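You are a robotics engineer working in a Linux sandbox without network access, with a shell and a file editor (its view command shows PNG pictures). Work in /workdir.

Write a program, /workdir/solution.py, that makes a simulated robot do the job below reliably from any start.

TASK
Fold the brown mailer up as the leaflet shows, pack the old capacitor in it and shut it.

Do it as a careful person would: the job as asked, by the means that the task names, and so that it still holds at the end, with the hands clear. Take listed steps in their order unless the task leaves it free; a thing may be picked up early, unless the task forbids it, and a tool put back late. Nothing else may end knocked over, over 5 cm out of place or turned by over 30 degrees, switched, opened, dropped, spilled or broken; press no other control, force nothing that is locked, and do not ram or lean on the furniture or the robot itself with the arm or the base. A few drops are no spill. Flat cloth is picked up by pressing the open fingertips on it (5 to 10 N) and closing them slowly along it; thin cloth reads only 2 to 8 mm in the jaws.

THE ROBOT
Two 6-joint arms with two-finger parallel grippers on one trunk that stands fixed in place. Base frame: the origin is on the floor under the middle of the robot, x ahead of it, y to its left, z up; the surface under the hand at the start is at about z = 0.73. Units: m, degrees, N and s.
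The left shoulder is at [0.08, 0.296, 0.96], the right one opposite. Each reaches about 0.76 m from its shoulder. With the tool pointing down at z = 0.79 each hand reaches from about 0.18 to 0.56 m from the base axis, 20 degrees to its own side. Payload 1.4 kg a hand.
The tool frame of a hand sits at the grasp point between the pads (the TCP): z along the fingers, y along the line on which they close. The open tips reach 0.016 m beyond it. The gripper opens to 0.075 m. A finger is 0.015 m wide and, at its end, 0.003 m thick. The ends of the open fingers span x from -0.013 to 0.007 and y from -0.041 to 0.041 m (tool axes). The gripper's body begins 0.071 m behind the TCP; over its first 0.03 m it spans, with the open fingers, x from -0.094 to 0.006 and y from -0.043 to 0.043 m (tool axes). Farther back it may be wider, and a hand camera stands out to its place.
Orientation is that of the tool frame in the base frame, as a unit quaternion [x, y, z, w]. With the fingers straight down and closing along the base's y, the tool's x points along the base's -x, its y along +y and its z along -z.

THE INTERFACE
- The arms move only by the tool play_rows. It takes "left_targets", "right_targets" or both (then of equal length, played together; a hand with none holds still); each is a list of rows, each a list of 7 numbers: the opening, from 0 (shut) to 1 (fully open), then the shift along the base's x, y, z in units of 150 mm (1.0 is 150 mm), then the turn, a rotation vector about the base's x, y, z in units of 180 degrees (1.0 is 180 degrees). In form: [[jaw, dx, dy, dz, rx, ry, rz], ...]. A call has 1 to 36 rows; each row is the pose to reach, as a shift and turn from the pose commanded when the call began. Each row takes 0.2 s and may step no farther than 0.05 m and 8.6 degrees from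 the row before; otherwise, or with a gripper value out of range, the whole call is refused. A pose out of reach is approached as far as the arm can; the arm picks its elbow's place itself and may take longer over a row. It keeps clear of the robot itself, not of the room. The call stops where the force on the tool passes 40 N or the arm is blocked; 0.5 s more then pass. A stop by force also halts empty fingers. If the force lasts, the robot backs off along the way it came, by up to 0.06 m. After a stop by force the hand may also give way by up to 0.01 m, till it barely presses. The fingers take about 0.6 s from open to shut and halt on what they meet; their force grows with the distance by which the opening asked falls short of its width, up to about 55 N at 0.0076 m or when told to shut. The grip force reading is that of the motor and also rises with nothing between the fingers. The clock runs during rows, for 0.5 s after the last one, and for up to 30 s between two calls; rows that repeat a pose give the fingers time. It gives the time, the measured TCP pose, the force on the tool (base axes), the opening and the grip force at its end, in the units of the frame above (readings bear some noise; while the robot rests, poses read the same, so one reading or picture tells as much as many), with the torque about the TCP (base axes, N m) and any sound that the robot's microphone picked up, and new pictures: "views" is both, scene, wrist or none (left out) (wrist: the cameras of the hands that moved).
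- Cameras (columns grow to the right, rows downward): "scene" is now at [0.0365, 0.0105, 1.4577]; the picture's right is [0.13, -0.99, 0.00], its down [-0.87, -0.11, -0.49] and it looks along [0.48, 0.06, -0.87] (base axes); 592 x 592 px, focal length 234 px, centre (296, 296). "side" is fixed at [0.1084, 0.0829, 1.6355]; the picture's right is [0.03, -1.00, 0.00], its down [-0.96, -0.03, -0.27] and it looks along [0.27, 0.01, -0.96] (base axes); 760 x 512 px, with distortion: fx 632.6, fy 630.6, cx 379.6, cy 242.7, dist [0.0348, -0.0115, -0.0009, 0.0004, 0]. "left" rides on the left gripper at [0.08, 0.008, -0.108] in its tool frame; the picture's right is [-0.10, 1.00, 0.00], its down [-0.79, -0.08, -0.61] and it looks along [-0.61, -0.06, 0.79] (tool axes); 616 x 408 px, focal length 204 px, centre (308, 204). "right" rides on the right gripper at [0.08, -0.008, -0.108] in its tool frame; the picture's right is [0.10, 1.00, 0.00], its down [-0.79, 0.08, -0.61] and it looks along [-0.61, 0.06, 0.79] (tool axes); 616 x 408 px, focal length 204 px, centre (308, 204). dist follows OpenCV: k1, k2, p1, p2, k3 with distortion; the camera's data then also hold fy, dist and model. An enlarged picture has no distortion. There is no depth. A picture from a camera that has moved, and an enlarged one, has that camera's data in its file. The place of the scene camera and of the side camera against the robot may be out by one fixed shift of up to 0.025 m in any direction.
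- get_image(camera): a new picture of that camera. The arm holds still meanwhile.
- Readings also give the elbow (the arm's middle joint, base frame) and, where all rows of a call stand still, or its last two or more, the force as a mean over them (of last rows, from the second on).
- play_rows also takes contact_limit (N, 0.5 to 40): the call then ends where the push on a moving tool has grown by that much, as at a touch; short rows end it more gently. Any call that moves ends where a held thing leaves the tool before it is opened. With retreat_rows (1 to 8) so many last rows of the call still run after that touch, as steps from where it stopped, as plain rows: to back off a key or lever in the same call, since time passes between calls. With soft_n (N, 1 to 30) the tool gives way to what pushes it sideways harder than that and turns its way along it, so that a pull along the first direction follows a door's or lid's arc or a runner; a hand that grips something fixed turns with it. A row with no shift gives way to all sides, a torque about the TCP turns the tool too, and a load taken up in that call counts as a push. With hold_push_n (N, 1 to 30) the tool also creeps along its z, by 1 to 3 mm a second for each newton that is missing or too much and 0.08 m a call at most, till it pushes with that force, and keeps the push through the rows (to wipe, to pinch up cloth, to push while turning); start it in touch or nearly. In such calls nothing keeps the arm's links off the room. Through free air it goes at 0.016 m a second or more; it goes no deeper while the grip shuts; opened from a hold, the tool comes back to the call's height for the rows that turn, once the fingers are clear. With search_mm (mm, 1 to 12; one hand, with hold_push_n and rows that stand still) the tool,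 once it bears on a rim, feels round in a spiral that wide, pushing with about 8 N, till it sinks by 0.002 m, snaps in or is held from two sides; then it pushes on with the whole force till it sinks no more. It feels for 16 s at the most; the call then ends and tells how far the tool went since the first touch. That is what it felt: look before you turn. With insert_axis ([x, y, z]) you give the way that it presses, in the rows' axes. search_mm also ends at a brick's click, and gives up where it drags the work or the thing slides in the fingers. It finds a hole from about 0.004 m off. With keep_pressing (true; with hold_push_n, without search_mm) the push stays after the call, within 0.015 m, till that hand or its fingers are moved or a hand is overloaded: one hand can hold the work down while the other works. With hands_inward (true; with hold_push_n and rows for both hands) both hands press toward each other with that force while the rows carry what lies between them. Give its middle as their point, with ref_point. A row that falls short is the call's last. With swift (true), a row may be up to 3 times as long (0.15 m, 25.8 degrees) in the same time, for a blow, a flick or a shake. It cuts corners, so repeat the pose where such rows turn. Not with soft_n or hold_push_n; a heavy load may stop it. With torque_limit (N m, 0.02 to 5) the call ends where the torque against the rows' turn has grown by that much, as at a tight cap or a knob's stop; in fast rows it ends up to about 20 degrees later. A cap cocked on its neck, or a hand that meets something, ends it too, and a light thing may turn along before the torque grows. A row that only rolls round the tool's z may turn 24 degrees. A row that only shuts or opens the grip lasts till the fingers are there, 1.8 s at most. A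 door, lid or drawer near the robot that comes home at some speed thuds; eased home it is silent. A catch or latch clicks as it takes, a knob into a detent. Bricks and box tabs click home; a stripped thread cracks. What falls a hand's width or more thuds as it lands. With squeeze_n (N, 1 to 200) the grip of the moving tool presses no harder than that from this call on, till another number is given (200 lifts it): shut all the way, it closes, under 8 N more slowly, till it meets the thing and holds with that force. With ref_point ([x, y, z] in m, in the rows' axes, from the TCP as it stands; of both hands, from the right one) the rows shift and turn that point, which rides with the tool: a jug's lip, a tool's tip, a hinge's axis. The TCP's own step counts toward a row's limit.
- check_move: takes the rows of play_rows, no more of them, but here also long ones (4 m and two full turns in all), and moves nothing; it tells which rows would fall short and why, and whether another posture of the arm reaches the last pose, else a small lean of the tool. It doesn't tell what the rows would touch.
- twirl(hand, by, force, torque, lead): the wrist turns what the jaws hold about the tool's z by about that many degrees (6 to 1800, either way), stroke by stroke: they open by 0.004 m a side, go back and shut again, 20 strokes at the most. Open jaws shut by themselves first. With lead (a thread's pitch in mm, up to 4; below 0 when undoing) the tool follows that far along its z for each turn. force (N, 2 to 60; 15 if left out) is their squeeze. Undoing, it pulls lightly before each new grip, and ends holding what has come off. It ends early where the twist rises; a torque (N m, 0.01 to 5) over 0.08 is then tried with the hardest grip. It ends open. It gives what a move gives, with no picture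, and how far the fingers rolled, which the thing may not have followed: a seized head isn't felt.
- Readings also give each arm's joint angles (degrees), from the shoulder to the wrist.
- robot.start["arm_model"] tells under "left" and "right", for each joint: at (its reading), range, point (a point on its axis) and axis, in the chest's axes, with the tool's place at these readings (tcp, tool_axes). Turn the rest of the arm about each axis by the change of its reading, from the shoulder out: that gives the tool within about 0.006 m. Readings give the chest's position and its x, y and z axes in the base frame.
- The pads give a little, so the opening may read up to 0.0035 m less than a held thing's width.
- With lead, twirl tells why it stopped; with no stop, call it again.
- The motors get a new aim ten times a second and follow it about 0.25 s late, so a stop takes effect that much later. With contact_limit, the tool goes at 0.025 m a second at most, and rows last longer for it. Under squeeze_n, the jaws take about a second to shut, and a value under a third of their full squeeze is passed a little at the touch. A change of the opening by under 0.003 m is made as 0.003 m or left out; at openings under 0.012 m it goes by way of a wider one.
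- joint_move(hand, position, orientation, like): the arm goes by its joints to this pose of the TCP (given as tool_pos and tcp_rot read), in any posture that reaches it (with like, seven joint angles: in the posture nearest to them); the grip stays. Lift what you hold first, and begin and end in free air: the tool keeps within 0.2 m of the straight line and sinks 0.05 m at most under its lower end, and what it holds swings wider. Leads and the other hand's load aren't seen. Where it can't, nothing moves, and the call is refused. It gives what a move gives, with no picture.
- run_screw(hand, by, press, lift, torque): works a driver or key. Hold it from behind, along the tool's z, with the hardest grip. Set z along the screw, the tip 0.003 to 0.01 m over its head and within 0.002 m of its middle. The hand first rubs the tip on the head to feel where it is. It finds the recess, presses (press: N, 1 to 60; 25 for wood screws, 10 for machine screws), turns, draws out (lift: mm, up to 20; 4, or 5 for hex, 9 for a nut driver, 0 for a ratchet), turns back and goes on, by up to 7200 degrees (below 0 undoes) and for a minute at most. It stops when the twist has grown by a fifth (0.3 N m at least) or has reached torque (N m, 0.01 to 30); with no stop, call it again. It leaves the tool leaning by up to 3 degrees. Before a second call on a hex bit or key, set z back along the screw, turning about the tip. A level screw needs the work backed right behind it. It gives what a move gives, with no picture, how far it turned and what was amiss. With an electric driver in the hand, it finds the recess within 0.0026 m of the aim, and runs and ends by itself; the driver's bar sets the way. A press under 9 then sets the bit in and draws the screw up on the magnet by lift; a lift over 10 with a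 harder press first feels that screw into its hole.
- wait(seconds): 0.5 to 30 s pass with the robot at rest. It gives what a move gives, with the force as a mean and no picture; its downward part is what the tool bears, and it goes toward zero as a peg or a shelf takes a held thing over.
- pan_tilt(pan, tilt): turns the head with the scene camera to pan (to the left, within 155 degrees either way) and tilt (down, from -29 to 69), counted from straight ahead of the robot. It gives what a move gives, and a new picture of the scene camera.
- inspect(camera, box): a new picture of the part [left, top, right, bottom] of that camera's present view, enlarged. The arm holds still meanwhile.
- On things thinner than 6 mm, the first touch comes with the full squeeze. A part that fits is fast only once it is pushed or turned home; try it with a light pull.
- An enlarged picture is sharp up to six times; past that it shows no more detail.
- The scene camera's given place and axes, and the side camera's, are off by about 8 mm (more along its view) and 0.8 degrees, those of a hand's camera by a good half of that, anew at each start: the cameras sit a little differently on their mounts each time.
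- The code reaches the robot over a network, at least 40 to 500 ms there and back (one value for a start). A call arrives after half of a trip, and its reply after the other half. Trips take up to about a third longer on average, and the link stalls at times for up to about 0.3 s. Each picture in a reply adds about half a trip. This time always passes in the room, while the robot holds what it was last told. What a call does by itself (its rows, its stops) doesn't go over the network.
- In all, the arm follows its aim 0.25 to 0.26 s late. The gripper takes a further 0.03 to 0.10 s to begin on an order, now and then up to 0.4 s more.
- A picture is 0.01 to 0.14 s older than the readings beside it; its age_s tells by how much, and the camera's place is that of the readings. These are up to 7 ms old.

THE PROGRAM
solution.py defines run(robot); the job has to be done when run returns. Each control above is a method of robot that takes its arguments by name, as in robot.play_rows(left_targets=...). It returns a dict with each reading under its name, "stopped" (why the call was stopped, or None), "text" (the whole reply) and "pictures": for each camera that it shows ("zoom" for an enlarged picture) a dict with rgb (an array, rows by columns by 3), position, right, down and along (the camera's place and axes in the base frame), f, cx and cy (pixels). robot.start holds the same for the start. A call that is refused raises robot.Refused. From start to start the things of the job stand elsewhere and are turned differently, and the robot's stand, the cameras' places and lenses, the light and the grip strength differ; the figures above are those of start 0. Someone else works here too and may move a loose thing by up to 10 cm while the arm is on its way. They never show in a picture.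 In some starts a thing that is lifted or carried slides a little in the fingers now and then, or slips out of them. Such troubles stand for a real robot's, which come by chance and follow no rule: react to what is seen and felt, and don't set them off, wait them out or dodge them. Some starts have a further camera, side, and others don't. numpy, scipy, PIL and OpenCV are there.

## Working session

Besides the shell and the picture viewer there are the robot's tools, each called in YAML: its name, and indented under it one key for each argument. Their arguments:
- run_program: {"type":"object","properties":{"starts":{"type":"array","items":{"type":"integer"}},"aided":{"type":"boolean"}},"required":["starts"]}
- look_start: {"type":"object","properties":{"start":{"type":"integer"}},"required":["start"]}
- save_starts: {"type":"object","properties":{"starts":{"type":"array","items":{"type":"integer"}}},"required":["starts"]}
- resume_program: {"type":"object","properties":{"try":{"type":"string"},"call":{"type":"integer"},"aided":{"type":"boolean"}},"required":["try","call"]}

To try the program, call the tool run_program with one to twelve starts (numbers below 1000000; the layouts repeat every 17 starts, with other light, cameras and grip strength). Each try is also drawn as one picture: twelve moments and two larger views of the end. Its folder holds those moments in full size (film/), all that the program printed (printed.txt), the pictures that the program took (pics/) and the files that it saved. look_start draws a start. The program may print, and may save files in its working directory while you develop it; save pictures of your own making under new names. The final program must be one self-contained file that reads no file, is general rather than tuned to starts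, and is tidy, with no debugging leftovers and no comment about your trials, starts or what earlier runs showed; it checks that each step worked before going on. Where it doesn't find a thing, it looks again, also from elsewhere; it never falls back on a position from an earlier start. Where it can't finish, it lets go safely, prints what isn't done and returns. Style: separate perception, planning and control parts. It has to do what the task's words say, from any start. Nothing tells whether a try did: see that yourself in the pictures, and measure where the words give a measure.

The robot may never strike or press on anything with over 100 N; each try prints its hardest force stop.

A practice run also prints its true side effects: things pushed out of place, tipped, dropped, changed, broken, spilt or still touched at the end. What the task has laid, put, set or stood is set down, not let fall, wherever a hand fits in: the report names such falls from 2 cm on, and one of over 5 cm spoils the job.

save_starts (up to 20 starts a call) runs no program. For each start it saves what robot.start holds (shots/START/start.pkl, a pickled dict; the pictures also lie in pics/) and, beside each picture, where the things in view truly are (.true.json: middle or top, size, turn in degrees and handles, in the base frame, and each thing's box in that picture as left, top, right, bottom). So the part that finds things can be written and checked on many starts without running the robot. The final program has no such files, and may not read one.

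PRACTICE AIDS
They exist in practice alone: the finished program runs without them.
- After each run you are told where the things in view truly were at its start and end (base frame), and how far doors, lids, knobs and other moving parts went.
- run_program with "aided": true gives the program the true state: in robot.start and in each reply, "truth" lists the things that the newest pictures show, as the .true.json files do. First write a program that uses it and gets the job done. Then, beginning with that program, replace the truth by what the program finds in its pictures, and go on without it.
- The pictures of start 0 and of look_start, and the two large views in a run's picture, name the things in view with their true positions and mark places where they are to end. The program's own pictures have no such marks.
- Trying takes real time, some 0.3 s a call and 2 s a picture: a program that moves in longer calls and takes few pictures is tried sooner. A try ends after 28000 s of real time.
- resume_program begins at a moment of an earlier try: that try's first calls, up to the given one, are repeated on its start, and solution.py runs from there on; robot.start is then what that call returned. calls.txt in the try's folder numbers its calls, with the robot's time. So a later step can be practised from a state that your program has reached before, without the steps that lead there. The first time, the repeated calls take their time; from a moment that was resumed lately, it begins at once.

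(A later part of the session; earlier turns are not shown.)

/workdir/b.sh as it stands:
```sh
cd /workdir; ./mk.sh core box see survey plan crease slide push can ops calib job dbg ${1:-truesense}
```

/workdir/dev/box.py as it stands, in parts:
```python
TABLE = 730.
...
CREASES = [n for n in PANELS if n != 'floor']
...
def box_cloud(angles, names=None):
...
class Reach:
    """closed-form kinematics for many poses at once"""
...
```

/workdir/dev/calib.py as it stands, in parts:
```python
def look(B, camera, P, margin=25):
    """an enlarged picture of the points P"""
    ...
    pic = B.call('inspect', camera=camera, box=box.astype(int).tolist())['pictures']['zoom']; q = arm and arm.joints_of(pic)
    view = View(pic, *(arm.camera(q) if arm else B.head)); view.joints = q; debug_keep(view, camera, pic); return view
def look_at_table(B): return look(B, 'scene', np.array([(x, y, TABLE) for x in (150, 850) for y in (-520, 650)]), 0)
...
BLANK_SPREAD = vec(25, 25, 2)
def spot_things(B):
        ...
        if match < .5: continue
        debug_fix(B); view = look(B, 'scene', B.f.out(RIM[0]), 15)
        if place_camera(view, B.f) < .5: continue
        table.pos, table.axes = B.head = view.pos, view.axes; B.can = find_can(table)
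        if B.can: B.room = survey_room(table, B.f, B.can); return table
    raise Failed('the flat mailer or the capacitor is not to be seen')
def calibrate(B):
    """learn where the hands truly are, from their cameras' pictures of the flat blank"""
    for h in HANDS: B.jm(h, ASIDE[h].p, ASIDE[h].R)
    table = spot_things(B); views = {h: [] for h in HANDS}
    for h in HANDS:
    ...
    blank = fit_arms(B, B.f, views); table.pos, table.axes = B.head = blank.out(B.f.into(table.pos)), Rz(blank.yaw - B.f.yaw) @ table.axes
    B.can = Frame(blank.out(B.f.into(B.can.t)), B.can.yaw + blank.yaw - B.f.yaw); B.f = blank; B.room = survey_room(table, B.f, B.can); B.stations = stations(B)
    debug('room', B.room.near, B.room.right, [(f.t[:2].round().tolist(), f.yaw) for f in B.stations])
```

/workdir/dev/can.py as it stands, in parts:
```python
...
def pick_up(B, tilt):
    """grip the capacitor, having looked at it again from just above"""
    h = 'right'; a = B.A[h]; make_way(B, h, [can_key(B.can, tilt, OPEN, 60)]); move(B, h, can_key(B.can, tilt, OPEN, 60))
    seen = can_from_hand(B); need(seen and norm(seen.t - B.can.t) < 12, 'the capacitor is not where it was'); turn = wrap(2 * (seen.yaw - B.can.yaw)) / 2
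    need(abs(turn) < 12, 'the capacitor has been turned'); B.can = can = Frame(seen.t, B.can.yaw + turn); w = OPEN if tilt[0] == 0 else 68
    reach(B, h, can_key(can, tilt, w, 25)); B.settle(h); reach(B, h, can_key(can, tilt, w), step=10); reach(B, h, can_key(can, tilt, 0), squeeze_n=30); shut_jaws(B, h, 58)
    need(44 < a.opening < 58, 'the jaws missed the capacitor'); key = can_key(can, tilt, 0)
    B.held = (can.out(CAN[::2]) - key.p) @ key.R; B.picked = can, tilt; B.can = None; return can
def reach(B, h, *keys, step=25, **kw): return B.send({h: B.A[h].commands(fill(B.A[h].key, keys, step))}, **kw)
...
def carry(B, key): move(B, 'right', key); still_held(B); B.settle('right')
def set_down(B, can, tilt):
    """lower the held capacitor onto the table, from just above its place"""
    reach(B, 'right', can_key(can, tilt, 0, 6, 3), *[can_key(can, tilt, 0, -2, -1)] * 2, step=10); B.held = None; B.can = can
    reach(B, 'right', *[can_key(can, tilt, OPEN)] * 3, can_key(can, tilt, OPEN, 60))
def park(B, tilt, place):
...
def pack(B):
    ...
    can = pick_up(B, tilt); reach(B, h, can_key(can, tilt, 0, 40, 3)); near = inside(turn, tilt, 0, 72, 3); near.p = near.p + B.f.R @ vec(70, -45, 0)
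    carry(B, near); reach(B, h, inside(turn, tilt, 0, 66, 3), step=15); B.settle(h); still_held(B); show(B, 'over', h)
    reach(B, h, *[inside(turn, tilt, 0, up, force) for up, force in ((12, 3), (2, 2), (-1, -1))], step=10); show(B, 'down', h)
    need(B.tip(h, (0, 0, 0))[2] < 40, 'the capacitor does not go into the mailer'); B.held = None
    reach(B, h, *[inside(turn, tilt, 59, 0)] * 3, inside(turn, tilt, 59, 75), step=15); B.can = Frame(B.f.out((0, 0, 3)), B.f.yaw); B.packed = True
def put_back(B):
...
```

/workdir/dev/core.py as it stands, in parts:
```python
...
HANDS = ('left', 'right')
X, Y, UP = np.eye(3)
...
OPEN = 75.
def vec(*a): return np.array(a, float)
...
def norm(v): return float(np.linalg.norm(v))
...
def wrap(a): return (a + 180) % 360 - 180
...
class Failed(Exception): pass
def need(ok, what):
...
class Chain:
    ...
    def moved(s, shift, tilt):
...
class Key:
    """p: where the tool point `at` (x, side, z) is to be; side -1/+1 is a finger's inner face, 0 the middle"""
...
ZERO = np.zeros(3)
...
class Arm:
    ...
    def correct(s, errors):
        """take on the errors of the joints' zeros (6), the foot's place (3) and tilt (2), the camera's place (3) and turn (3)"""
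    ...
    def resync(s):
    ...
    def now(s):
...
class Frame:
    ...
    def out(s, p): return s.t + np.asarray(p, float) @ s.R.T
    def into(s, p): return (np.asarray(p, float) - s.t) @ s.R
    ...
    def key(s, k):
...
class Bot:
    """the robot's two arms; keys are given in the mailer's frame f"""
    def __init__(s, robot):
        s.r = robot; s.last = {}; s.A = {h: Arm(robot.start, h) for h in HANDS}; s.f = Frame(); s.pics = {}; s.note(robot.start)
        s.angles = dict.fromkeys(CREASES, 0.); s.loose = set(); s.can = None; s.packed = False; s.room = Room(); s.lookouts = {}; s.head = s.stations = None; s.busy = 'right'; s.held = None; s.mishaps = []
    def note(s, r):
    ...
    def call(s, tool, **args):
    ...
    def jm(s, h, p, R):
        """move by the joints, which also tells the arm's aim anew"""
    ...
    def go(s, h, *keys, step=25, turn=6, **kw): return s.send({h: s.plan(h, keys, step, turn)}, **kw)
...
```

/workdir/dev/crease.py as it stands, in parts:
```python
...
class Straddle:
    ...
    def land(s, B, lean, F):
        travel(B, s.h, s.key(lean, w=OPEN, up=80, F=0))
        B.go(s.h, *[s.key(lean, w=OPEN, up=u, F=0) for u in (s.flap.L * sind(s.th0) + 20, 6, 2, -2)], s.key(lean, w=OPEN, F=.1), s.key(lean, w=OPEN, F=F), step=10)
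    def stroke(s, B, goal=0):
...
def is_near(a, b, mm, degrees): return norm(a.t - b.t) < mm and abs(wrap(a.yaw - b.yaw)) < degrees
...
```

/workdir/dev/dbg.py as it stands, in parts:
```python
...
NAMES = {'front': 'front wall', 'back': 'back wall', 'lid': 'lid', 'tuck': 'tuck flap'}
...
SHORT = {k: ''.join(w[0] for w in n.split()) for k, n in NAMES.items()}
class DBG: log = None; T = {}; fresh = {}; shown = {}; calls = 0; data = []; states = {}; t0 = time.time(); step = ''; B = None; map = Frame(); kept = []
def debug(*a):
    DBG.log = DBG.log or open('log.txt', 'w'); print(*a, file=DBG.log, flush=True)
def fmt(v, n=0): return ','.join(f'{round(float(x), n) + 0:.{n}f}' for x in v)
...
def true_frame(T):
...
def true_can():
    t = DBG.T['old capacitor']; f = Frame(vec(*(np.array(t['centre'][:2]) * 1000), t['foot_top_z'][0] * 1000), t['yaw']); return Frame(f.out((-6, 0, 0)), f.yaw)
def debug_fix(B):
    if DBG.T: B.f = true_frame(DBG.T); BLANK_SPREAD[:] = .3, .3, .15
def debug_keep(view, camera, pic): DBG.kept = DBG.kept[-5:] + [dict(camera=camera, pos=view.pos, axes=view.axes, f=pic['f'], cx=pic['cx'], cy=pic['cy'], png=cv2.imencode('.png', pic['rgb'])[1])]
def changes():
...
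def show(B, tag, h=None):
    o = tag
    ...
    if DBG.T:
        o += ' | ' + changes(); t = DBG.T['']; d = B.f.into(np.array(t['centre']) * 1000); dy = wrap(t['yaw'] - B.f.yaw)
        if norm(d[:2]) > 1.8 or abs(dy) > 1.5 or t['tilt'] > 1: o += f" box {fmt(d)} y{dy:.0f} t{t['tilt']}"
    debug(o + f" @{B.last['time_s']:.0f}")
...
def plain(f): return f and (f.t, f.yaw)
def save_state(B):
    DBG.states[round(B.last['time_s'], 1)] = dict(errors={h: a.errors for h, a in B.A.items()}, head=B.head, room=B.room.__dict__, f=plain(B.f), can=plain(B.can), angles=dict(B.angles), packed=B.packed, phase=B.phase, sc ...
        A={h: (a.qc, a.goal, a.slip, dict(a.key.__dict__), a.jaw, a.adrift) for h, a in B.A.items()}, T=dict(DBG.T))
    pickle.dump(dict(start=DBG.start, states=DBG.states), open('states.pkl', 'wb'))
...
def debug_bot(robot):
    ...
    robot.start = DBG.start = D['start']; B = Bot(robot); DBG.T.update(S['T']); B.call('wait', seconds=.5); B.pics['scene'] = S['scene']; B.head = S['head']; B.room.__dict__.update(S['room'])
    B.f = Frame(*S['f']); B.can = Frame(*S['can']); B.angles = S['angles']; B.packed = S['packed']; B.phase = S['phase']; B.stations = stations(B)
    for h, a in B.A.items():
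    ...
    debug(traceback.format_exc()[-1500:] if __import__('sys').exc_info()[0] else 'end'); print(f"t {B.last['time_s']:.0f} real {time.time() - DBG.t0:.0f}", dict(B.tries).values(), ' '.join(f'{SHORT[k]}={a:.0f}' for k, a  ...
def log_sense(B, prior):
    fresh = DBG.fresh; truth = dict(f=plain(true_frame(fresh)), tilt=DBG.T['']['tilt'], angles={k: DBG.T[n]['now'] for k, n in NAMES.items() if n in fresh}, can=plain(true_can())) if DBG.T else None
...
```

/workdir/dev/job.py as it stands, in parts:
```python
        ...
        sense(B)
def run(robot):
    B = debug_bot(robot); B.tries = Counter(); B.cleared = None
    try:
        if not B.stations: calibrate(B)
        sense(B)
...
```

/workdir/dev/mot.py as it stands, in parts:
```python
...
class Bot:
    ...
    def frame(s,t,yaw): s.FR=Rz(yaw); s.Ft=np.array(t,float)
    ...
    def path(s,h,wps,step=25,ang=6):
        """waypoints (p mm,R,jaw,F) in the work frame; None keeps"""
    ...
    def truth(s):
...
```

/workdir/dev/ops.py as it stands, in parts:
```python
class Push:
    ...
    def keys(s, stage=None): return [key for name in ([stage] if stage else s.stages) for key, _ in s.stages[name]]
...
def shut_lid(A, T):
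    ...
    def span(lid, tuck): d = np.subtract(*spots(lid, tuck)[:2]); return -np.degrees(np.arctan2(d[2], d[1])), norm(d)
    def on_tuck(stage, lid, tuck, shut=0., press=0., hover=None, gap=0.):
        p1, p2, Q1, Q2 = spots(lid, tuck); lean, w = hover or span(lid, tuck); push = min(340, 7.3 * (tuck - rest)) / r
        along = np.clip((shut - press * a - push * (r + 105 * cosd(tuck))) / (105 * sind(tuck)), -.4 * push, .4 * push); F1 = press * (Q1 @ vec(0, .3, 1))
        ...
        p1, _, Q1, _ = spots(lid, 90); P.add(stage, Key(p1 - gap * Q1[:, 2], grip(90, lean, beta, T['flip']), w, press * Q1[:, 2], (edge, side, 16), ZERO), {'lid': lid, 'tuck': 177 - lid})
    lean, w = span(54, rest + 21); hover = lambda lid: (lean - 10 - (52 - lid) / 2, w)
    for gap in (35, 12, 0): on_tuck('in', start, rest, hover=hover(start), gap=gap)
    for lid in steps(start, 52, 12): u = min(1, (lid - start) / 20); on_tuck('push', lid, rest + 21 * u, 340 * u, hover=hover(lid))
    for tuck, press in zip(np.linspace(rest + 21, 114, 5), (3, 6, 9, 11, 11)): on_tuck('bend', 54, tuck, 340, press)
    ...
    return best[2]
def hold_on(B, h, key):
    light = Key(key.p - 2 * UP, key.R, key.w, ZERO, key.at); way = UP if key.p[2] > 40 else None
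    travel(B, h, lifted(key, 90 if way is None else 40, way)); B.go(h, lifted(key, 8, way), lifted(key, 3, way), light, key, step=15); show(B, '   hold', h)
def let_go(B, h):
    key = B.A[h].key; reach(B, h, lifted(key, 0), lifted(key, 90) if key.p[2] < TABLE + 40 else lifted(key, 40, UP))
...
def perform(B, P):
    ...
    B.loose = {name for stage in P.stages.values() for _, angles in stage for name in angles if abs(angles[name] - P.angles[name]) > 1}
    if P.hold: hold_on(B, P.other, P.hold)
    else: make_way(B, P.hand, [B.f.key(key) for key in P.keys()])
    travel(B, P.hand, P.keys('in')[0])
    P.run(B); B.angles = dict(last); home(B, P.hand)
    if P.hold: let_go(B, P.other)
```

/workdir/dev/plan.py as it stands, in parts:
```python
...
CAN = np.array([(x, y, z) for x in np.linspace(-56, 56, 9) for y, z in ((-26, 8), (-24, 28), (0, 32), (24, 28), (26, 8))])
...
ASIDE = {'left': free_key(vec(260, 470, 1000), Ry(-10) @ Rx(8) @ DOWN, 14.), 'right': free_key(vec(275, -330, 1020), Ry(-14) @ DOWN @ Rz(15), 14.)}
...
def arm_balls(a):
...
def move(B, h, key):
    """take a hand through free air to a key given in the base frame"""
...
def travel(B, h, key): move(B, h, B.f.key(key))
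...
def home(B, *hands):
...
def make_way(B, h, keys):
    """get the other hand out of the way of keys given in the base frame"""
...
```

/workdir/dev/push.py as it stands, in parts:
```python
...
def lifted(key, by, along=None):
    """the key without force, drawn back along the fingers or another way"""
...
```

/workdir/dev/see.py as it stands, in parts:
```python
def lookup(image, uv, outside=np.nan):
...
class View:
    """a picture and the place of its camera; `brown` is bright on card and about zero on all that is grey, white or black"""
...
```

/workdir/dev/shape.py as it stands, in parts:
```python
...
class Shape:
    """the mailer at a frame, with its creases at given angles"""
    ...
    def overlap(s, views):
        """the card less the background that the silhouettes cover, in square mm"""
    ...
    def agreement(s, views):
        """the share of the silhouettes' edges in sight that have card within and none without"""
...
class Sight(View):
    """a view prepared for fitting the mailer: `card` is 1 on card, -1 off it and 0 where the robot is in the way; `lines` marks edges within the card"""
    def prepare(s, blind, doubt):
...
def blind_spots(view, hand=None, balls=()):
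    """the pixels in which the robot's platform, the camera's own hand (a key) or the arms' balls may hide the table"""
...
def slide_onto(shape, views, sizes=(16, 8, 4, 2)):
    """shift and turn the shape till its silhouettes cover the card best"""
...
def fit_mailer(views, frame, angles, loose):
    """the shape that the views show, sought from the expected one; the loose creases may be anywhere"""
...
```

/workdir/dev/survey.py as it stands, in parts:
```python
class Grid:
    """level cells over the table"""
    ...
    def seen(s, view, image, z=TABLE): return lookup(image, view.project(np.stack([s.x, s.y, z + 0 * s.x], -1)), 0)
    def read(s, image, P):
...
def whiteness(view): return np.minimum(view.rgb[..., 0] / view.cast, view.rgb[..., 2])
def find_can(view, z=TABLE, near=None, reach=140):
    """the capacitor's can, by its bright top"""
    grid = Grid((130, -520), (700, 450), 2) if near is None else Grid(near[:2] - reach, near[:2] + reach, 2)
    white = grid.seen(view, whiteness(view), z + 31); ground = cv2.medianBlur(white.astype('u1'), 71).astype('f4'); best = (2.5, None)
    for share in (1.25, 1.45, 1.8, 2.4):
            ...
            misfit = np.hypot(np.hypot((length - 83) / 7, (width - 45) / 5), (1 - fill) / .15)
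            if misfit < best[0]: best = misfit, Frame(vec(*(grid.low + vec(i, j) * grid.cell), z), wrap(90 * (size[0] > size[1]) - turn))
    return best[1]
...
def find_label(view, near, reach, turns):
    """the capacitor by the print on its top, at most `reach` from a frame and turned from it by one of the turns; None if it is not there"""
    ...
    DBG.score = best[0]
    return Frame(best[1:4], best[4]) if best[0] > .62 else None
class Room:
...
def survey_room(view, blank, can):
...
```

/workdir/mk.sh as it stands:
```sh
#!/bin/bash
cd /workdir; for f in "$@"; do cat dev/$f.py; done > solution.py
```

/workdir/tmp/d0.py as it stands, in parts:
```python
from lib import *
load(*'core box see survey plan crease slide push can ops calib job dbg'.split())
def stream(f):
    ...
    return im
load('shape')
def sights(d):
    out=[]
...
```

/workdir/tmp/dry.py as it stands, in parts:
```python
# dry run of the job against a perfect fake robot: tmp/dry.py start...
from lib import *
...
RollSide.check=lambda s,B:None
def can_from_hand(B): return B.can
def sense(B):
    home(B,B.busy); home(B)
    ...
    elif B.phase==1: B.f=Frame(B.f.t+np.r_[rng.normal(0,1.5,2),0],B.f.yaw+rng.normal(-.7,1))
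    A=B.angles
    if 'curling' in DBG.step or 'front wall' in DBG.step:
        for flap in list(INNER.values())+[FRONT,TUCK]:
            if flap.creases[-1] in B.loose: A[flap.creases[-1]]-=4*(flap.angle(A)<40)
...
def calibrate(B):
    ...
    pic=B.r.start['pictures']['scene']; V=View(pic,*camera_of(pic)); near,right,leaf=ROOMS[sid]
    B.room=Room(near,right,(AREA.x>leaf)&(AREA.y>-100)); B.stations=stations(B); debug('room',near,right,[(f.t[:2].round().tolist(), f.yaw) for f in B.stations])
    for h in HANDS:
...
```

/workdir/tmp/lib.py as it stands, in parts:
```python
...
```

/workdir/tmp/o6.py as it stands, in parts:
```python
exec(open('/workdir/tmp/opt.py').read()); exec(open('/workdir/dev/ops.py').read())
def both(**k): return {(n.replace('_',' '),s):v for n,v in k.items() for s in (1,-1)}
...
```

View /workdir/tmp/a.png

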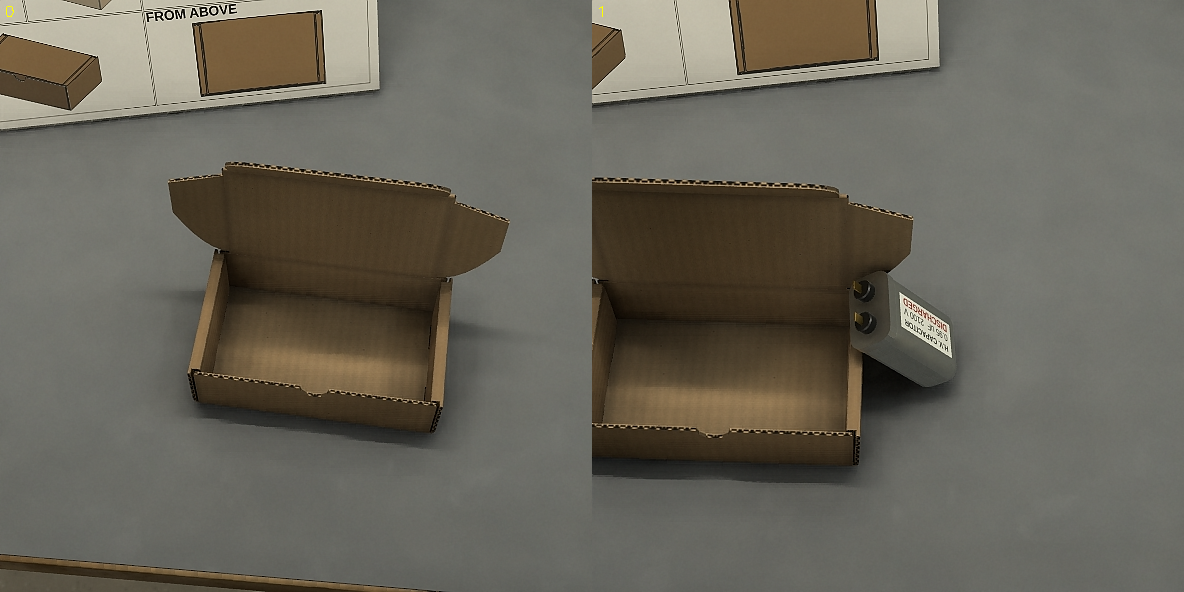

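```bash
cd /workdir && cat > dev/sense.py <<'E'
def sight(B, camera, P, margin=25):
    """an enlarged picture of the points P, prepared for fitting the mailer"""
    view = look(B, camera, P, margin)
    if camera in HANDS: return view.prepare(blind_spots(view, B.A[camera].now()), 1.5)
    return view.prepare(blind_spots(view, balls=[arm_balls(a)[0] for a in B.A.values()]), .3)
def extent(B): return B.f.out(np.vstack([box_cloud(B.angles)[::9], box_cloud({**B.angles, **dict.fromkeys(B.loose, 20)})[::9]]))
def square(centre, half): return centre + half * np.array([(1, 1, 0), (1, -1, 0), (-1, 1, 0), (-1, -1, 0)])
def hands_aside(B):
    for h in HANDS: move(B, h, ASIDE[h])
    B.call('wait', seconds=.5)
def seek_mailer(B):
    """the rough frame of a mailer that is not where it was expected"""
    hands_aside(B); views = [sight(B, 'scene', square(vec(480, 60, TABLE), 420), 0)]
    guesses = [Shape(Frame(t, B.f.yaw + turn), B.angles) for t in [B.f.t, *square(B.f.t, 90)] for turn in range(0, 360, 30)]
    guesses = [slide_onto(shape, views, (40,)) for shape in guesses]; guesses.sort(key=lambda shape: -shape.overlap(views))
    return max((slide_onto(shape, views) for shape in guesses[:8]), key=lambda shape: shape.overlap(views)).frame
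def locate_mailer(B):
    """look at the mailer with all three cameras; gives the scene camera's view"""
    for attempt in range(3):
        if attempt: B.f = seek_mailer(B)
        if attempt == 2: B.loose = set(CREASES)
        home(B, B.busy); home(B); DBG.fresh.clear(); B.call('wait', seconds=.5); DBG.prior = dict(f=plain(B.f), angles=dict(B.angles), loose=set(B.loose))
        views = [sight(B, camera, extent(B)) for camera in (*HANDS, 'scene')]; shape = fit_mailer(views, B.f, B.angles, B.loose); log_fit(B, shape, views)
        if shape.agreement(views) > .45: B.f, B.angles, B.loose = shape.frame, shape.angles, set(); return views[-1]
    raise Failed('the mailer is not to be recognised')
def can_near(view, place, reach):
    can = find_label(view, Frame(vec(*place[:2], TABLE)), reach, range(0, 180, 5))
    return can and find_label(view, can, 6, range(-4, 5))
def seek_can(B, *places):
    """the capacitor, looked for at the given places and then all over the table"""
    bright = find_can(look_at_table(B))
    for place in [*places, *([bright.t] if bright else []), *[vec(x, y, TABLE) for y in (-200, -420, 20, 240) for x in (310, 530)]]:
        if can := can_near(look(B, 'scene', square(place, 160), 0), place, 120): return can
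    need(bright, 'the capacitor is not to be seen'); return bright
def locate_can(B):
    """the capacitor outside the mailer, or just packed; it counts as unmoved while an arm hides its place"""
    view = sight(B, 'scene', square(B.lay, 160), 0)
    if can := can_near(view, B.lay, 110): return can
    if B.can and (lookup(view.card, view.project(B.can.out(CAN))[None], 0) == 0).any(): debug('   (can hidden)'); return B.can
    hands_aside(B); debug('   (seeking can)'); return seek_can(B, B.lay)
def sense(B):
    """bring what is known of the mailer and the capacitor up to date"""
    before = B.f; view = locate_mailer(B)
    if B.packed: B.can = B.angles['lid'] < 30 and can_near(view, B.f.t, 35) or Frame(B.f.out(before.into(B.can.t)), B.f.yaw)
    else: B.can = locate_can(B); B.lay = B.can.t; B.packed = all(locked(B.angles, s) for s in (1, -1)) and bool((abs(B.f.into(B.can.t)[:2]) < (45, 30)).all())
    log_sense(B)
def confirm(B):
    """make sure that the mailer has not been moved since it was last looked at"""
    views = [sight(B, 'scene', extent(B), 45)]; shape = Shape(B.f, B.angles); moved = slide_onto(shape, views, (16, 8, 4))
    debug(f'   confirm {shape.agreement(views):.2f} {moved.agreement(views):.2f} {norm(moved.frame.t - B.f.t):.0f} {wrap(moved.frame.yaw - B.f.yaw):.0f}')
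    need(is_near(moved.frame, B.f, 9, 5) or moved.agreement(views) < shape.agreement(views) + .2, 'the mailer has been moved')
def can_from_hand(B):
    """the capacitor as the right hand's camera sees it from just above; None if it has been moved"""
    B.call('wait', seconds=.5); seen = find_label(look(B, 'right', B.can.out(CAN * (1.8, 3, 1)), 10), B.can, 20, range(-14, 15, 2))
    debug(f'   label {DBG.score:.2f}', seen and (fmt(B.can.into(seen.t), 1), round(seen.yaw - B.can.yaw)))
    return seen if seen and is_near(seen, B.can, 14, 11) else None
E
python3 - <<'E'
def sub(p,*pairs):
    s=open(p).read()
    for a,b in pairs:
        assert s.count(a)==1,(p,a,s.count(a)); s=s.replace(a,b)
    open(p,'w').write(s)
open('tmp/sub.py','w').write('''def sub(p,*pairs):
    p='/workdir/'+p; s=open(p).read()
    for a,b in pairs:
        assert s.count(a)==1,(p,a,s.count(a)); s=s.replace(a,b)
    open(p,'w').write(s)
''')
sub('dev/survey.py',("best[0] > .62","best[0] > .56"),("def find_can(view, z=TABLE, near=None, reach=140):","def find_can(view):"),
 ("Grid((130, -520), (700, 450), 2) if near is None else Grid(near[:2] - reach, near[:2] + reach, 2)","Grid((130, -520), (700, 450), 2)"),("whiteness(view), z + 31)","whiteness(view), TABLE + 31)"),("* grid.cell), z), wrap","* grid.cell), TABLE), wrap"))
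sub('dev/can.py',("""    seen = can_from_hand(B); need(seen and norm(seen.t - B.can.t) < 12, 'the capacitor is not where it was'); turn = wrap(2 * (seen.yaw - B.can.yaw)) / 2
    need(abs(turn) < 12, 'the capacitor has been turned'); B.can = can = Frame(seen.t, B.can.yaw + turn); w = OPEN if tilt[0] == 0 else 68
""","""    can = can_from_hand(B); B.can = None; need(can, 'the capacitor is not where it was'); w = OPEN if tilt[0] == 0 else 68
"""),("B.picked = can, tilt; B.can = None; return can","B.picked = can, tilt; return can"),
 ("B.held = None; B.can = can\n","B.held = None; B.can = can; B.lay = can.t\n"),
 ("carry(B, near); reach(","carry(B, near); confirm(B); reach("),
 ("B.can = Frame(B.f.out((0, 0, 3)), B.f.yaw); B.packed = True","B.lay = B.f.t"),
 ("    h = 'right'; a = B.A[h]; make_way","    h = B.busy = 'right'; a = B.A[h]; make_way"))
sub('dev/core.py',("s.can = None; s.packed = False","s.can = s.lay = None; s.packed = False"))
sub('dev/crease.py',("        travel(B, s.h, s.key(lean, w=OPEN, up=80, F=0))\n","        travel(B, s.h, s.key(lean, w=OPEN, up=80, F=0)); confirm(B)\n"))
sub('dev/ops.py',("""def hold_on(B, h, key):
    light = Key(key.p - 2 * UP, key.R, key.w, ZERO, key.at); way = UP if key.p[2] > 40 else None
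    travel(B, h, lifted(key, 90 if way is None else 40, way)); B.go(h, lifted(key, 8, way), lifted(key, 3, way), light, key, step=15); show(B, '   hold', h)
""","""def hover(key): return lifted(key, 40, UP) if key.p[2] > 40 else lifted(key, 90)
def hold_on(B, h, key):
    light = Key(key.p - 2 * UP, key.R, key.w, ZERO, key.at); way = UP if key.p[2] > 40 else None
    travel(B, h, hover(key)); B.go(h, lifted(key, 8, way), lifted(key, 3, way), light, key, step=15); show(B, '   hold', h)
"""),("""    if P.hold: hold_on(B, P.other, P.hold)
    else: make_way(B, P.hand, [B.f.key(key) for key in P.keys()])
    travel(B, P.hand, P.keys('in')[0])
""","""    if P.hold: travel(B, P.other, hover(P.hold)); confirm(B); hold_on(B, P.other, P.hold); travel(B, P.hand, P.keys('in')[0])
    else: make_way(B, P.hand, [B.f.key(key) for key in P.keys()]); travel(B, P.hand, P.keys('in')[0]); confirm(B)
"""),("hover=None, gap=0.):","pose=None, gap=0.):"),("lean, w = hover or span","lean, w = pose or span"),("hover = lambda lid:","ahead = lambda lid:"),("hover=hover(start)","pose=ahead(start)"),("hover=hover(lid)","pose=ahead(lid)"))
sub('dev/calib.py',("view = View(pic,","view = Sight(pic,"),("        debug_fix(B); view =","        view ="),
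 ("""        table.pos, table.axes = B.head = view.pos, view.axes; B.can = find_can(table)
        if B.can: B.room = survey_room(table, B.f, B.can); return table
    raise Failed('the flat mailer or the capacitor is not to be seen')""","""        table.pos, table.axes = B.head = view.pos, view.axes; B.can = seek_can(B); B.room = survey_room(table, B.f, B.can); return table
    raise Failed('the flat mailer is not to be seen')"""),
 ("    for h in HANDS: B.jm(h, ASIDE[h].p, ASIDE[h].R)\n","    for h, a in B.A.items(): a.correct(np.zeros(17)); a.reach = Reach(a); a.resync(); B.jm(h, ASIDE[h].p, ASIDE[h].R)\n"),
 ("B.f = blank; B.room","B.lay = B.can.t; B.f = blank; B.room"),
 ("    debug('room',","    debug_map(B); debug('room',"))
sub('dev/job.py',("def run(robot):","""def get_ready(B):
    for attempts_left in (2, 1, 0):
        try: return calibrate(B)
        except Failed as why: debug('FAILED', why); need(attempts_left, why)
def run(robot):"""),("if not B.stations: calibrate(B)","if not B.stations: get_ready(B)"))
s=open('dev/dbg.py').read(); i=s.index('def log_sense'); s=s[:i]+'''def mapped(f): return Frame(DBG.map.out(f.t - (0, 0, 0)), f.yaw + DBG.map.yaw)
def debug_map(B):
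    if DBG.T: t = true_frame(DBG.T); m = Frame(ZERO, wrap(B.f.yaw - t.yaw)); DBG.map = Frame(B.f.t - m.out(t.t), m.yaw); debug('gauge', fmt(B.f.t - t.t, 1), f'{m.yaw:.1f}')
def log_fit(B, shape, views):
    fresh = DBG.fresh; truth = dict(f=plain(mapped(true_frame(fresh))), tilt=DBG.T['']['tilt'], angles={k: DBG.T[n]['now'] for k, n in NAMES.items() if n in fresh}, can=plain(mapped(true_can()))) if DBG.T else None
    with open('data.pkl', 'ab') as out:
        pickle.dump(dict(step=DBG.step, prior=DBG.prior, truth=truth, views=DBG.kept[-3:], time=B.last['time_s'], got=(plain(shape.frame), dict(shape.angles)),
            hands={h: (a.now().p, a.now().R, a.opening, arm_balls(a)[0]) for h, a in B.A.items()}), out)
    DBG.fit = f'#{DBG.fits} ag {shape.agreement(views):.2f}'; DBG.fits += 1
    if truth:
        f = Frame(*truth['f']); bad = [f'{SHORT[k]}={a:.0f}' for k, a in truth['angles'].items() if abs(a - shape.angles[k]) > (4 if k in ('front', 'back', 'lid', 'tuck') else 9)]
        if not is_near(f, shape.frame, 3, 1.2): bad.append(f'pos {fmt(f.into(shape.frame.t)[:2])} y{wrap(shape.frame.yaw - f.yaw):.1f}')
        if bad: DBG.fit += ' TRUE ' + ' '.join(bad)
    if shape.agreement(views) <= .45: debug('   poor fit', DBG.fit)
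def log_sense(B):
    off = f' CAN OFF {fmt(B.can.t - mapped(true_can()).t)}' if DBG.T and norm((B.can.t - mapped(true_can()).t)[:2]) > 8 else ''
    save_state(B); debug(f'   = {fmt(B.f.t[:2])} yaw {B.f.yaw:.1f} can {fmt(B.can.t[:2])} {B.can.yaw:.0f}', ' '.join(f'{SHORT[k]}={a:.0f}' for k, a in B.angles.items() if abs(a) > 3), f'call {DBG.calls}', DBG.fit + off)
'''
open('dev/dbg.py','w').write(s)
sub('dev/dbg.py',("kept = []\n","kept = []; fits = 0\n"),("""def debug_fix(B):
    if DBG.T: B.f = true_frame(DBG.T); BLANK_SPREAD[:] = .3, .3, .15
""",""),("d = B.f.into(np.array(t['centre']) * 1000); dy = wrap(t['yaw'] - B.f.yaw)","d = B.f.into(DBG.map.out(np.array(t['centre']) * 1000)); dy = wrap(t['yaw'] + DBG.map.yaw - B.f.yaw)"),
 ("norm(d[:2]) > 1.8 or","norm(d[:2]) > 2.5 or"),("T=dict(DBG.T))","T=dict(DBG.T), map=plain(DBG.map))"),("B.can = Frame(*S['can']);","B.can = Frame(*S['can']); B.lay = B.can.t; DBG.map = Frame(*S['map']);"))
sub('tmp/dry.py',("'core box see survey plan crease slide push can ops calib job dbg'","'core box see survey plan shape crease slide push can ops calib job dbg'"),("def can_from_hand(B): return B.can","def can_from_hand(B): return B.can\ndef confirm(B): pass"),
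 ("    A=B.angles\n","    A=B.angles\n    if 'packing' in DBG.step: B.can=Frame(B.f.t,B.f.yaw); B.packed=True\n"))
sub('tmp/d0.py',("'core box see survey plan crease slide push can ops calib job dbg'","'core box see survey plan shape crease slide push can ops calib job dbg sense'"),("load('shape')\n",""))
open('b.sh','w').write('cd /workdir; ./mk.sh core box see survey plan shape crease slide push can ops calib sense job dbg\n')
E
./b.sh; cd tmp; OMP_NUM_THREADS=1 python3 dry.py 3 7; cat ../s.sh
```

```text
3 t 932 real 14 dict_values([1, 5, 5, 2, 1, 4, 2, 2, 1, 2, 1, 1]) fw=90 bw=92 l=91 tf=87 rfe=88 rbe=88 row=90 rwt=90 riw=90 rlw=88 lfe=88 lbe=88 low=90 lwt=90 liw=90 llw=88
7 t 948 real 13 dict_values([1, 5, 5, 4, 1, 4, 2, 2, 1, 2, 1, 1]) fw=90 bw=92 l=91 tf=87 rfe=88 rbe=88 row=90 rwt=90 riw=90 rlw=88 lfe=88 lbe=88 low=90 lwt=90 liw=90 llw=88
#!/bin/bash
# s.sh run : one line per step
python3 - "$@" <<'P'
import sys,re
for d in sys.argv[1:]:
    print('==',d);prev={};o='';pos=None
    for l in open(f'/workdir/runs/{d}/log.txt'):
        l=l.rstrip()
        if l.startswith('##'): w=l.split();o=f"{w[-2]} {w[1][:4]} {w[3][:5] if w[3]!='call' else ''}"
        elif l.startswith(('stroke','slide')): m=re.search(r'(left|right).*score (-?\d+)',l);o+=f' {m[1][0]}{m[2]}'
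        elif l.startswith('FAILED'): o+=' !'+l[7:47]
        elif l.startswith('  tight'): o+=' T'
        elif l.startswith('   ='):
            m=re.match(r'   = (\S+),(\S+) yaw (\S+)',l);p=[float(x) for x in m.groups()];A={k:int(v) for k,v in re.findall(r'(\w+)=(-?\d+)',l)}
            o+=' '+' '.join(f'{k}={A.get(k,0)}' for k in dict.fromkeys([*A,*prev]) if abs(A.get(k,0)-prev.get(k,0))>3)
            if not pos or abs(p[0]-pos[0])+abs(p[1]-pos[1])>7 or abs(p[2]-pos[2])>2.5: o+=f' @{p[0]:.0f},{p[1]:.0f},{p[2]:.0f}'
            print(o,end=' | ');prev=A;pos=p;o=''
    print(o)
P
```

```bash
cd /workdir/tmp; cat > e6.py <<'E'
exec(open('d0.py').read())
os.chdir('/workdir/tmp'); DBG.log=sys.stdout
D=list(stream('/workdir/runs/077_start22/data.pkl')); st=pickle.load(open('/workdir/shots/5/start.pkl','rb'))
class R: start=st
def move(*a): pass
def home(*a): pass
def save_state(B): pass
def look(B,camera,P,margin=25):
    v=[v for v in d['views'] if v['camera']==camera][0]; return Sight(dict(rgb=cv2.imdecode(v['png'],1),f=v['f'],cx=v['cx'],cy=v['cy']),v['pos'].copy(),v['axes'].copy())
def arm_balls(a): return [d['hands'][a.h][3]]
Arm.now=lambda a:Key(*d['hands'][a.h][:3])
for i,sh,turn in ((6,0,0),(6,90,20),(9,100,-40),(20,90,0),(20,30,5),(24,0,0),(27,80,30)):
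    d=D[i]; B=Bot(R); B.call=lambda *a,**k:None; T=d['truth']; f=Frame(*T['f']); B.f=Frame(f.t+(sh*.6,sh*.8,0),f.yaw+turn); B.angles=dict(d['got'][1]); B.can=Frame(*T['can']); B.lay=B.can.t; B.packed=i>25
    t0=time.time()
    try: confirm(B)
    except Failed as e: print(e)
    try: sense(B)
    except Failed as e: print(e)
    print('true',fmt(f.t),round(f.yaw),'packed',B.packed,f'{time.time()-t0:.1f}s')
E
OMP_NUM_THREADS=1 python3 e6.py; rm -f data.pkl
```

```text
   confirm 0.86 0.86 0 0
   = 449,54 yaw -152.2 can 450,-236 -1 riw=60 liw=25 call 1 #0 ag 0.90
true 448,55,730 -152 packed False 1.5s
   confirm 0.01 0.79 91 -20
the mailer has been moved
   = 449,54 yaw -152.2 can 450,-236 -1 riw=60 liw=25 call 2 #1 ag 0.90
true 448,55,730 -152 packed False 1.6s
   confirm 0.01 0.49 98 40
the mailer has been moved
   = 445,44 yaw -150.3 can 450,-236 0 fw=56 riw=58 liw=24 call 3 #2 ag 0.95
true 444,45,730 -150 packed False 1.8s
   confirm 0.00 0.25 84 4
the mailer has been moved
   = 415,15 yaw -88.9 can 450,-236 0 fw=83 bw=76 tf=56 rfe=86 rbe=82 row=47 riw=41 lfe=85 lbe=81 liw=26 call 4 #3 ag 0.89
true 415,16,730 -89 packed False 1.8s
   confirm 0.05 0.15 27 -4
   = 415,15 yaw -88.9 can 450,-236 0 fw=83 bw=76 tf=56 rfe=86 rbe=82 row=47 riw=41 lfe=85 lbe=81 liw=25 call 5 #4 ag 0.89
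true 415,16,730 -89 packed False 1.7s
   confirm 0.51 0.70 4 0
   = 414,18 yaw -89.0 can 418,15 90 fw=88 bw=89 tf=55 rfe=89 rbe=89 row=89 rwt=89 riw=90 lfe=89 lbe=89 low=90 lwt=89 liw=90 call 6 #5 ag 0.81
true 413,19,730 -89 packed True 1.0s
   confirm 0.01 0.57 80 -31
the mailer has been moved
   = 445,36 yaw -97.2 can 456,20 82 fw=89 bw=89 l=3 tf=44 rfe=90 rbe=90 row=89 rwt=89 riw=90 rlw=25 lfe=89 lbe=90 low=90 lwt=89 liw=90 llw=92 call 7 #6 ag 0.83
true 445,37,730 -97 packed True 0.9s
```

```bash
cd /workdir && python3 - <<'E'
import sys; sys.path.insert(0,'tmp')
from sub import sub
sub('dev/sense.py',("or moved.agreement(views) < shape.agreement(views) + .2,","or shape.agreement(views) > max(.15, moved.agreement(views) - .2),"))
E
./b.sh; python3 -c "import ast;ast.parse(open('solution.py').read())"
```

```text
(no output)
```

run_program:
  starts: [35,36,38,41,44,63,48,49,50,51,54,56]
  aided: true

```text
start 35: the program ran to its end; ended at 1306 s after 648 calls; force stops 0; side effects: none; picture: runs/078_start35/film.png
truly, at the start (base frame, m): brown mailer middle [0.527, 0.273, 0.731], turned 144.0 degrees; old capacitor middle [0.43, -0.101, 0.746], turned -170.0 degrees; brown mailer inside top [0.525, 0.27, 0.733], turned 144.0 degrees; brown mailer right inner wall middle [0.384, 0.375, 0.731], turned to 0.0 degrees (shut 90.0, open 0.0); brown mailer right wall top middle [0.407, 0.359, 0.731], turned to 0.0 degrees (shut 90.0, open 0.0); brown mailer right outer wall middle [0.431, 0.342, 0.731], turned to -0.0 degrees (shut 90.0, open 0.0); brown mailer right back ear middle [0.39, 0.275, 0.731], turned to 0.0 degrees (shut 90.0, open 0.0); brown mailer right front ear middle [0.481, 0.402, 0.731], turned to -0.0 degrees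 (shut 90.0, open 0.0); brown mailer right lid wing middle [0.353, 0.202, 0.731], turned to 0.0 degrees (shut 90.0, open 0.0); brown mailer back wall middle [0.481, 0.208, 0.731], turned to -0.0 degrees (shut 90.0, open 0.0); brown mailer lid middle [0.435, 0.145, 0.731], turned to -0.0 degrees (shut 90.0, open 0.0); brown mailer front wall middle [0.573, 0.337, 0.731], turned to 0.0 degrees (shut 90.0, open 0.0); brown mailer tuck flap middle [0.392, 0.085, 0.731], turned to -0.0 degrees (shut 90.0, open 0.0); brown mailer left back ear middle [0.574, 0.143, 0.731], turned to 0.0 degrees (shut 90.0, open 0.0); brown mailer left outer wall middle [0.624, 0.203, 0.731], turned to -0.0 degrees (shut 90.0, open 0.0); brown mailer left lid wing middle [0.516, 0.085, 0.731], turned to 0.0 degrees (shut 90.0, open 0.0)
truly, at the end (base frame, m): brown mailer middle [0.428, 0.023, 0.731], turned -77.0 degrees; old capacitor middle [0.437, 0.011, 0.749], turned -79.0 degrees; brown mailer inside top [0.432, 0.024, 0.733], turned -77.0 degrees; brown mailer left lid wing middle [0.442, 0.111, 0.835], turned to 88.5 degrees (shut 90.0, open 0.0); brown mailer left wall top middle [0.408, 0.111, 0.783], turned to 85.4 degrees (shut 90.0, open 0.0); brown mailer tuck flap middle [0.465, 0.032, 0.906], turned to 29.4 degrees (shut 90.0, open 0.0); brown mailer right lid wing middle [0.489, -0.062, 0.836], turned to 36.2 degrees (shut 90.0, open 0.0); brown mailer left outer wall middle [0.408, 0.115, 0.757], turned to 89.5 degrees (shut 90.0, open 0.0); brown mailer right wall top middle [0.448, -0.065, 0.783], turned to 81.8 degrees (shut 90.0, open 0.0); brown mailer right front ear middle [0.418, -0.071, 0.756], turned to 89.5 degrees (shut 90.0, open 0.0); brown mailer left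 inner wall middle [0.409, 0.108, 0.758], turned to 93.7 degrees (shut 90.0, open 0.0); brown mailer left back ear middle [0.438, 0.118, 0.755], turned to 89.5 degrees (shut 90.0, open 0.0); brown mailer left front ear middle [0.378, 0.104, 0.756], turned to 89.5 degrees (shut 90.0, open 0.0); brown mailer right outer wall middle [0.449, -0.068, 0.757], turned to 89.5 degrees (shut 90.0, open 0.0); brown mailer right inner wall middle [0.448, -0.061, 0.758], turned to 97.3 degrees (shut 90.0, open 0.0); brown mailer lid middle [0.478, 0.035, 0.835], turned to 1.6 degrees (shut 90.0, open 0.0)
truly, parts that move: brown mailer right inner wall turns from 90 (shut) to 0 (open) degrees: 0 at the start, 0 to 138.9 on the way, 97.3 at the end; brown mailer right wall top turns from 90 (shut) to 0 (open) degrees: 0 at the start, -0.2 to 83.4 on the way, 81.8 at the end; brown mailer right outer wall turns from 90 (shut) to 0 (open) degrees: -0 at the start, -0.1 to 90.7 on the way, 89.5 at the end; brown mailer right back ear turns from 90 (shut) to 0 (open) degrees: 0 at the start, -47.2 to 154.8 on the way, 89.5 at the end; brown mailer right front ear turns from 90 (shut) to 0 (open) degrees: -0 at the start, -76.9 to 165.7 on the way, 89.5 at the end; brown mailer right lid wing turns from 90 (shut) to 0 (open) degrees: 0 at the start, 0 to 43.6 on the way, 36.2 at the end; brown mailer back wall turns from 90 (shut) to 0 (open) degrees: -0 at the start, -0 to 154.6 on the way, 90.7 at the end; brown mailer lid turns from 90 (shut) to 0 (open) degrees: -0 at the start, -2 to 8.1 on the way, 1.6 at the end
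Not done: folding the wings
t 1306 real 1904 dict_values([1, 4, 4, 5, 1, 4, 2, 2, 2, 1, 6]) fw=89 bw=90 l=3 tf=29 rfe=90 rbe=90 row=89 rwt=90 riw=90 rlw=36 lfe=90 lbe=90 low=90 lwt=90 liw=90 llw=90

start 36: the program ran to its end; ended at 1176 s after 606 calls; force stops 0; side effects: none; picture: runs/078_start36/film.png
truly, at the start (base frame, m): brown mailer middle [0.372, 0.198, 0.731], turned 178.0 degrees; old capacitor middle [0.529, -0.172, 0.746], turned -155.0 degrees; brown mailer inside top [0.372, 0.194, 0.733], turned 178.0 degrees; brown mailer front wall middle [0.374, 0.277, 0.731], turned to 0.0 degrees (shut 90.0, open 0.0); brown mailer left front ear middle [0.487, 0.273, 0.731], turned to -0.0 degrees (shut 90.0, open 0.0); brown mailer left outer wall middle [0.491, 0.195, 0.731], turned to -0.0 degrees (shut 90.0, open 0.0); brown mailer back wall middle [0.37, 0.118, 0.731], turned to -0.0 degrees (shut 90.0, open 0.0); brown mailer right front ear middle [0.261, 0.279, 0.731], turned to -0.0 degrees (shut 90.0, open 0.0); brown mailer right outer wall middle [0.253, 0.201, 0.731], turned to -0.0 degrees (shut 90.0, open 0.0); brown mailer left wall top middle [0.52, 0.194, 0.731], turned to 0.0 degrees (shut 90.0, open 0.0); brown mailer left back ear middle [0.483, 0.117, 0.731], turned to 0.0 degrees (shut 90.0, open 0.0); brown mailer right wall top middle [0.224, 0.202, 0.731], turned to -0.0 degrees (shut 90.0, open 0.0); brown mailer left inner wall middle [0.548, 0.193, 0.731], turned to 0.0 degrees (shut 90.0, open 0.0); brown mailer right back ear middle [0.256, 0.123, 0.731], turned to 0.0 degrees (shut 90.0, open 0.0); brown mailer right inner wall middle [0.196, 0.203, 0.731], turned to -0.0 degrees (shut 90.0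, open 0.0); brown mailer lid middle [0.368, 0.041, 0.731], turned to -0.0 degrees (shut 90.0, open 0.0)
truly, at the end (base frame, m): brown mailer middle [0.426, -0.018, 0.731], turned -101.0 degrees; old capacitor middle [0.428, -0.03, 0.749], turned -99.0 degrees; brown mailer inside top [0.43, -0.018, 0.733], turned -101.0 degrees; brown mailer right lid wing middle [0.458, -0.126, 0.836], turned to -0.3 degrees (shut 90.0, open 0.0); brown mailer left lid wing middle [0.488, 0.071, 0.836], turned to 24.2 degrees (shut 90.0, open 0.0); brown mailer right wall top middle [0.409, -0.106, 0.783], turned to 81.3 degrees (shut 90.0, open 0.0); brown mailer tuck flap middle [0.463, -0.025, 0.906], turned to 28.6 degrees (shut 90.0, open 0.0); brown mailer right outer wall middle [0.408, -0.109, 0.757], turned to 89.5 degrees (shut 90.0, open 0.0); brown mailer right inner wall middle [0.41, -0.103, 0.758], turned to 97.8 degrees (shut 90.0, open 0.0); brown mailer left wall top middle [0.443, 0.071, 0.783], turned to 78.5 degrees (shut 90.0, open 0.0); brown mailer right front ear middle [0.379, -0.1, 0.756], turned to 89.5 degrees (shut 90.0, open 0.0); brown mailer right back ear middle [0.439, -0.112, 0.755], turned to 89.5 degrees (shut 90.0, open 0.0); brown mailer left front ear middle [0.413, 0.077, 0.756], turned to 89.5 degrees (shut 90.0, open 0.0); brown mailer left outer wall middle [0.444, 0.074, 0.757], turned to 89.6 degrees (shut 90.0, open 0.0); brown mailer lid middle [0.477, -0.027, 0.835], turned to 1.6 degrees (shut 90.0, open 0.0); brown mailer left inner wall middle [0.443, 0.067, 0.759], turned to 100.5 degrees (shut 90.0, open 0.0)
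truly, parts that move: brown mailer front wall turns from 90 (shut) to 0 (open) degrees: 0 at the start, 0 to 160.1 on the way, 89.5 at the end; brown mailer left front ear turns from 90 (shut) to 0 (open) degrees: -0 at the start, -75.2 to 160.4 on the way, 89.5 at the end; brown mailer left outer wall turns from 90 (shut) to 0 (open) degrees: -0 at the start, -0.1 to 90.7 on the way, 89.6 at the end; brown mailer back wall turns from 90 (shut) to 0 (open) degrees: -0 at the start, -0 to 151.6 on the way, 90.7 at the end; brown mailer right front ear turns from 90 (shut) to 0 (open) degrees: -0 at the start, -75.2 to 162 on the way, 89.5 at the end; brown mailer right outer wall turns from 90 (shut) to 0 (open) degrees: -0 at the start, -0.1 to 90.7 on the way, 89.5 at the end; brown mailer left wall top turns from 90 (shut) to 0 (open) degrees: 0 at the start, -1.1 to 80 on the way, 78.5 at the end; brown mailer left back ear turns from 90 (shut) to 0 (open) degrees: 0 at the start, -36.6 to 152.4 on the way, 89.5 at the end
Not done: folding the wings
t 1176 real 1790 dict_values([1, 6, 3, 2, 1, 4, 2, 2, 2, 1, 6]) fw=89 bw=91 l=2 tf=28 rfe=90 rbe=90 row=90 rwt=90 riw=90 rlw=0 lfe=90 lbe=90 low=90 lwt=90 liw=90 llw=25

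start 38: the program ran to its end; ended at 532 s after 292 calls; force stops 0; side effects: none; picture: runs/078_start38/film.png
truly, at the start (base frame, m): brown mailer middle [0.404, 0.347, 0.731], turned -131.0 degrees; old capacitor middle [0.528, 0.028, 0.746], turned -68.0 degrees; brown mailer inside top [0.407, 0.344, 0.733], turned -131.0 degrees; brown mailer front wall middle [0.344, 0.399, 0.731], turned to 0.0 degrees (shut 90.0, open 0.0); brown mailer right front ear middle [0.27, 0.313, 0.731], turned to -0.0 degrees (shut 90.0, open 0.0); brown mailer left front ear middle [0.42, 0.484, 0.731], turned to -0.0 degrees (shut 90.0, open 0.0); brown mailer right outer wall middle [0.325, 0.258, 0.731], turned to -0.0 degrees (shut 90.0, open 0.0); brown mailer right wall top middle [0.306, 0.236, 0.731], turned to 0.0 degrees (shut 90.0, open 0.0); brown mailer left outer wall middle [0.482, 0.436, 0.731], turned to -0.0 degrees (shut 90.0, open 0.0); brown mailer right inner wall middle [0.287, 0.215, 0.731], turned to 0.0 degrees (shut 90.0, open 0.0); brown mailer back wall middle [0.464, 0.294, 0.731], turned to -0.0 degrees (shut 90.0, open 0.0); brown mailer left wall top middle [0.501, 0.458, 0.731], turned to 0.0 degrees (shut 90.0, open 0.0); brown mailer right back ear middle [0.388, 0.21, 0.731], turned to 0.0 degrees (shut 90.0, open 0.0); brown mailer left inner wall middle [0.52, 0.479, 0.731], turned to 0.0 degrees (shut 90.0, open 0.0); brown mailer left back ear middle [0.537, 0.381, 0.731], turned to 0.0 degrees (shut 90.0, open 0.0); brown mailer lid middle [0.522, 0.243, 0.731], turned to -0.0 degrees (shut 90.0, open 0.0)
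truly, at the end (base frame, m): brown mailer middle [0.396, 0.354, 0.731], turned -131.0 degrees; old capacitor middle [0.323, -0.236, 0.746], turned -30.0 degrees; brown mailer inside top [0.399, 0.352, 0.733], turned -131.0 degrees; brown mailer left front ear middle [0.411, 0.491, 0.732], turned to 0.0 degrees (shut 90.0, open 0.0); brown mailer front wall middle [0.336, 0.406, 0.732], turned to 0.1 degrees (shut 90.0, open 0.0); brown mailer left outer wall middle [0.474, 0.444, 0.732], turned to 0.1 degrees (shut 90.0, open 0.0); brown mailer left wall top middle [0.493, 0.466, 0.732], turned to -0.0 degrees (shut 90.0, open 0.0); brown mailer left inner wall middle [0.511, 0.487, 0.732], turned to -0.0 degrees (shut 90.0, open 0.0); brown mailer right front ear middle [0.262, 0.32, 0.732], turned to 0.0 degrees (shut 90.0, open 0.0); brown mailer left back ear middle [0.529, 0.389, 0.732], turned to 0.0 degrees (shut 90.0, open 0.0); brown mailer right outer wall middle [0.318, 0.264, 0.732], turned to 0.1 degrees (shut 90.0, open 0.0); brown mailer back wall middle [0.456, 0.302, 0.732], turned to 0.0 degrees (shut 90.0, open 0.0)
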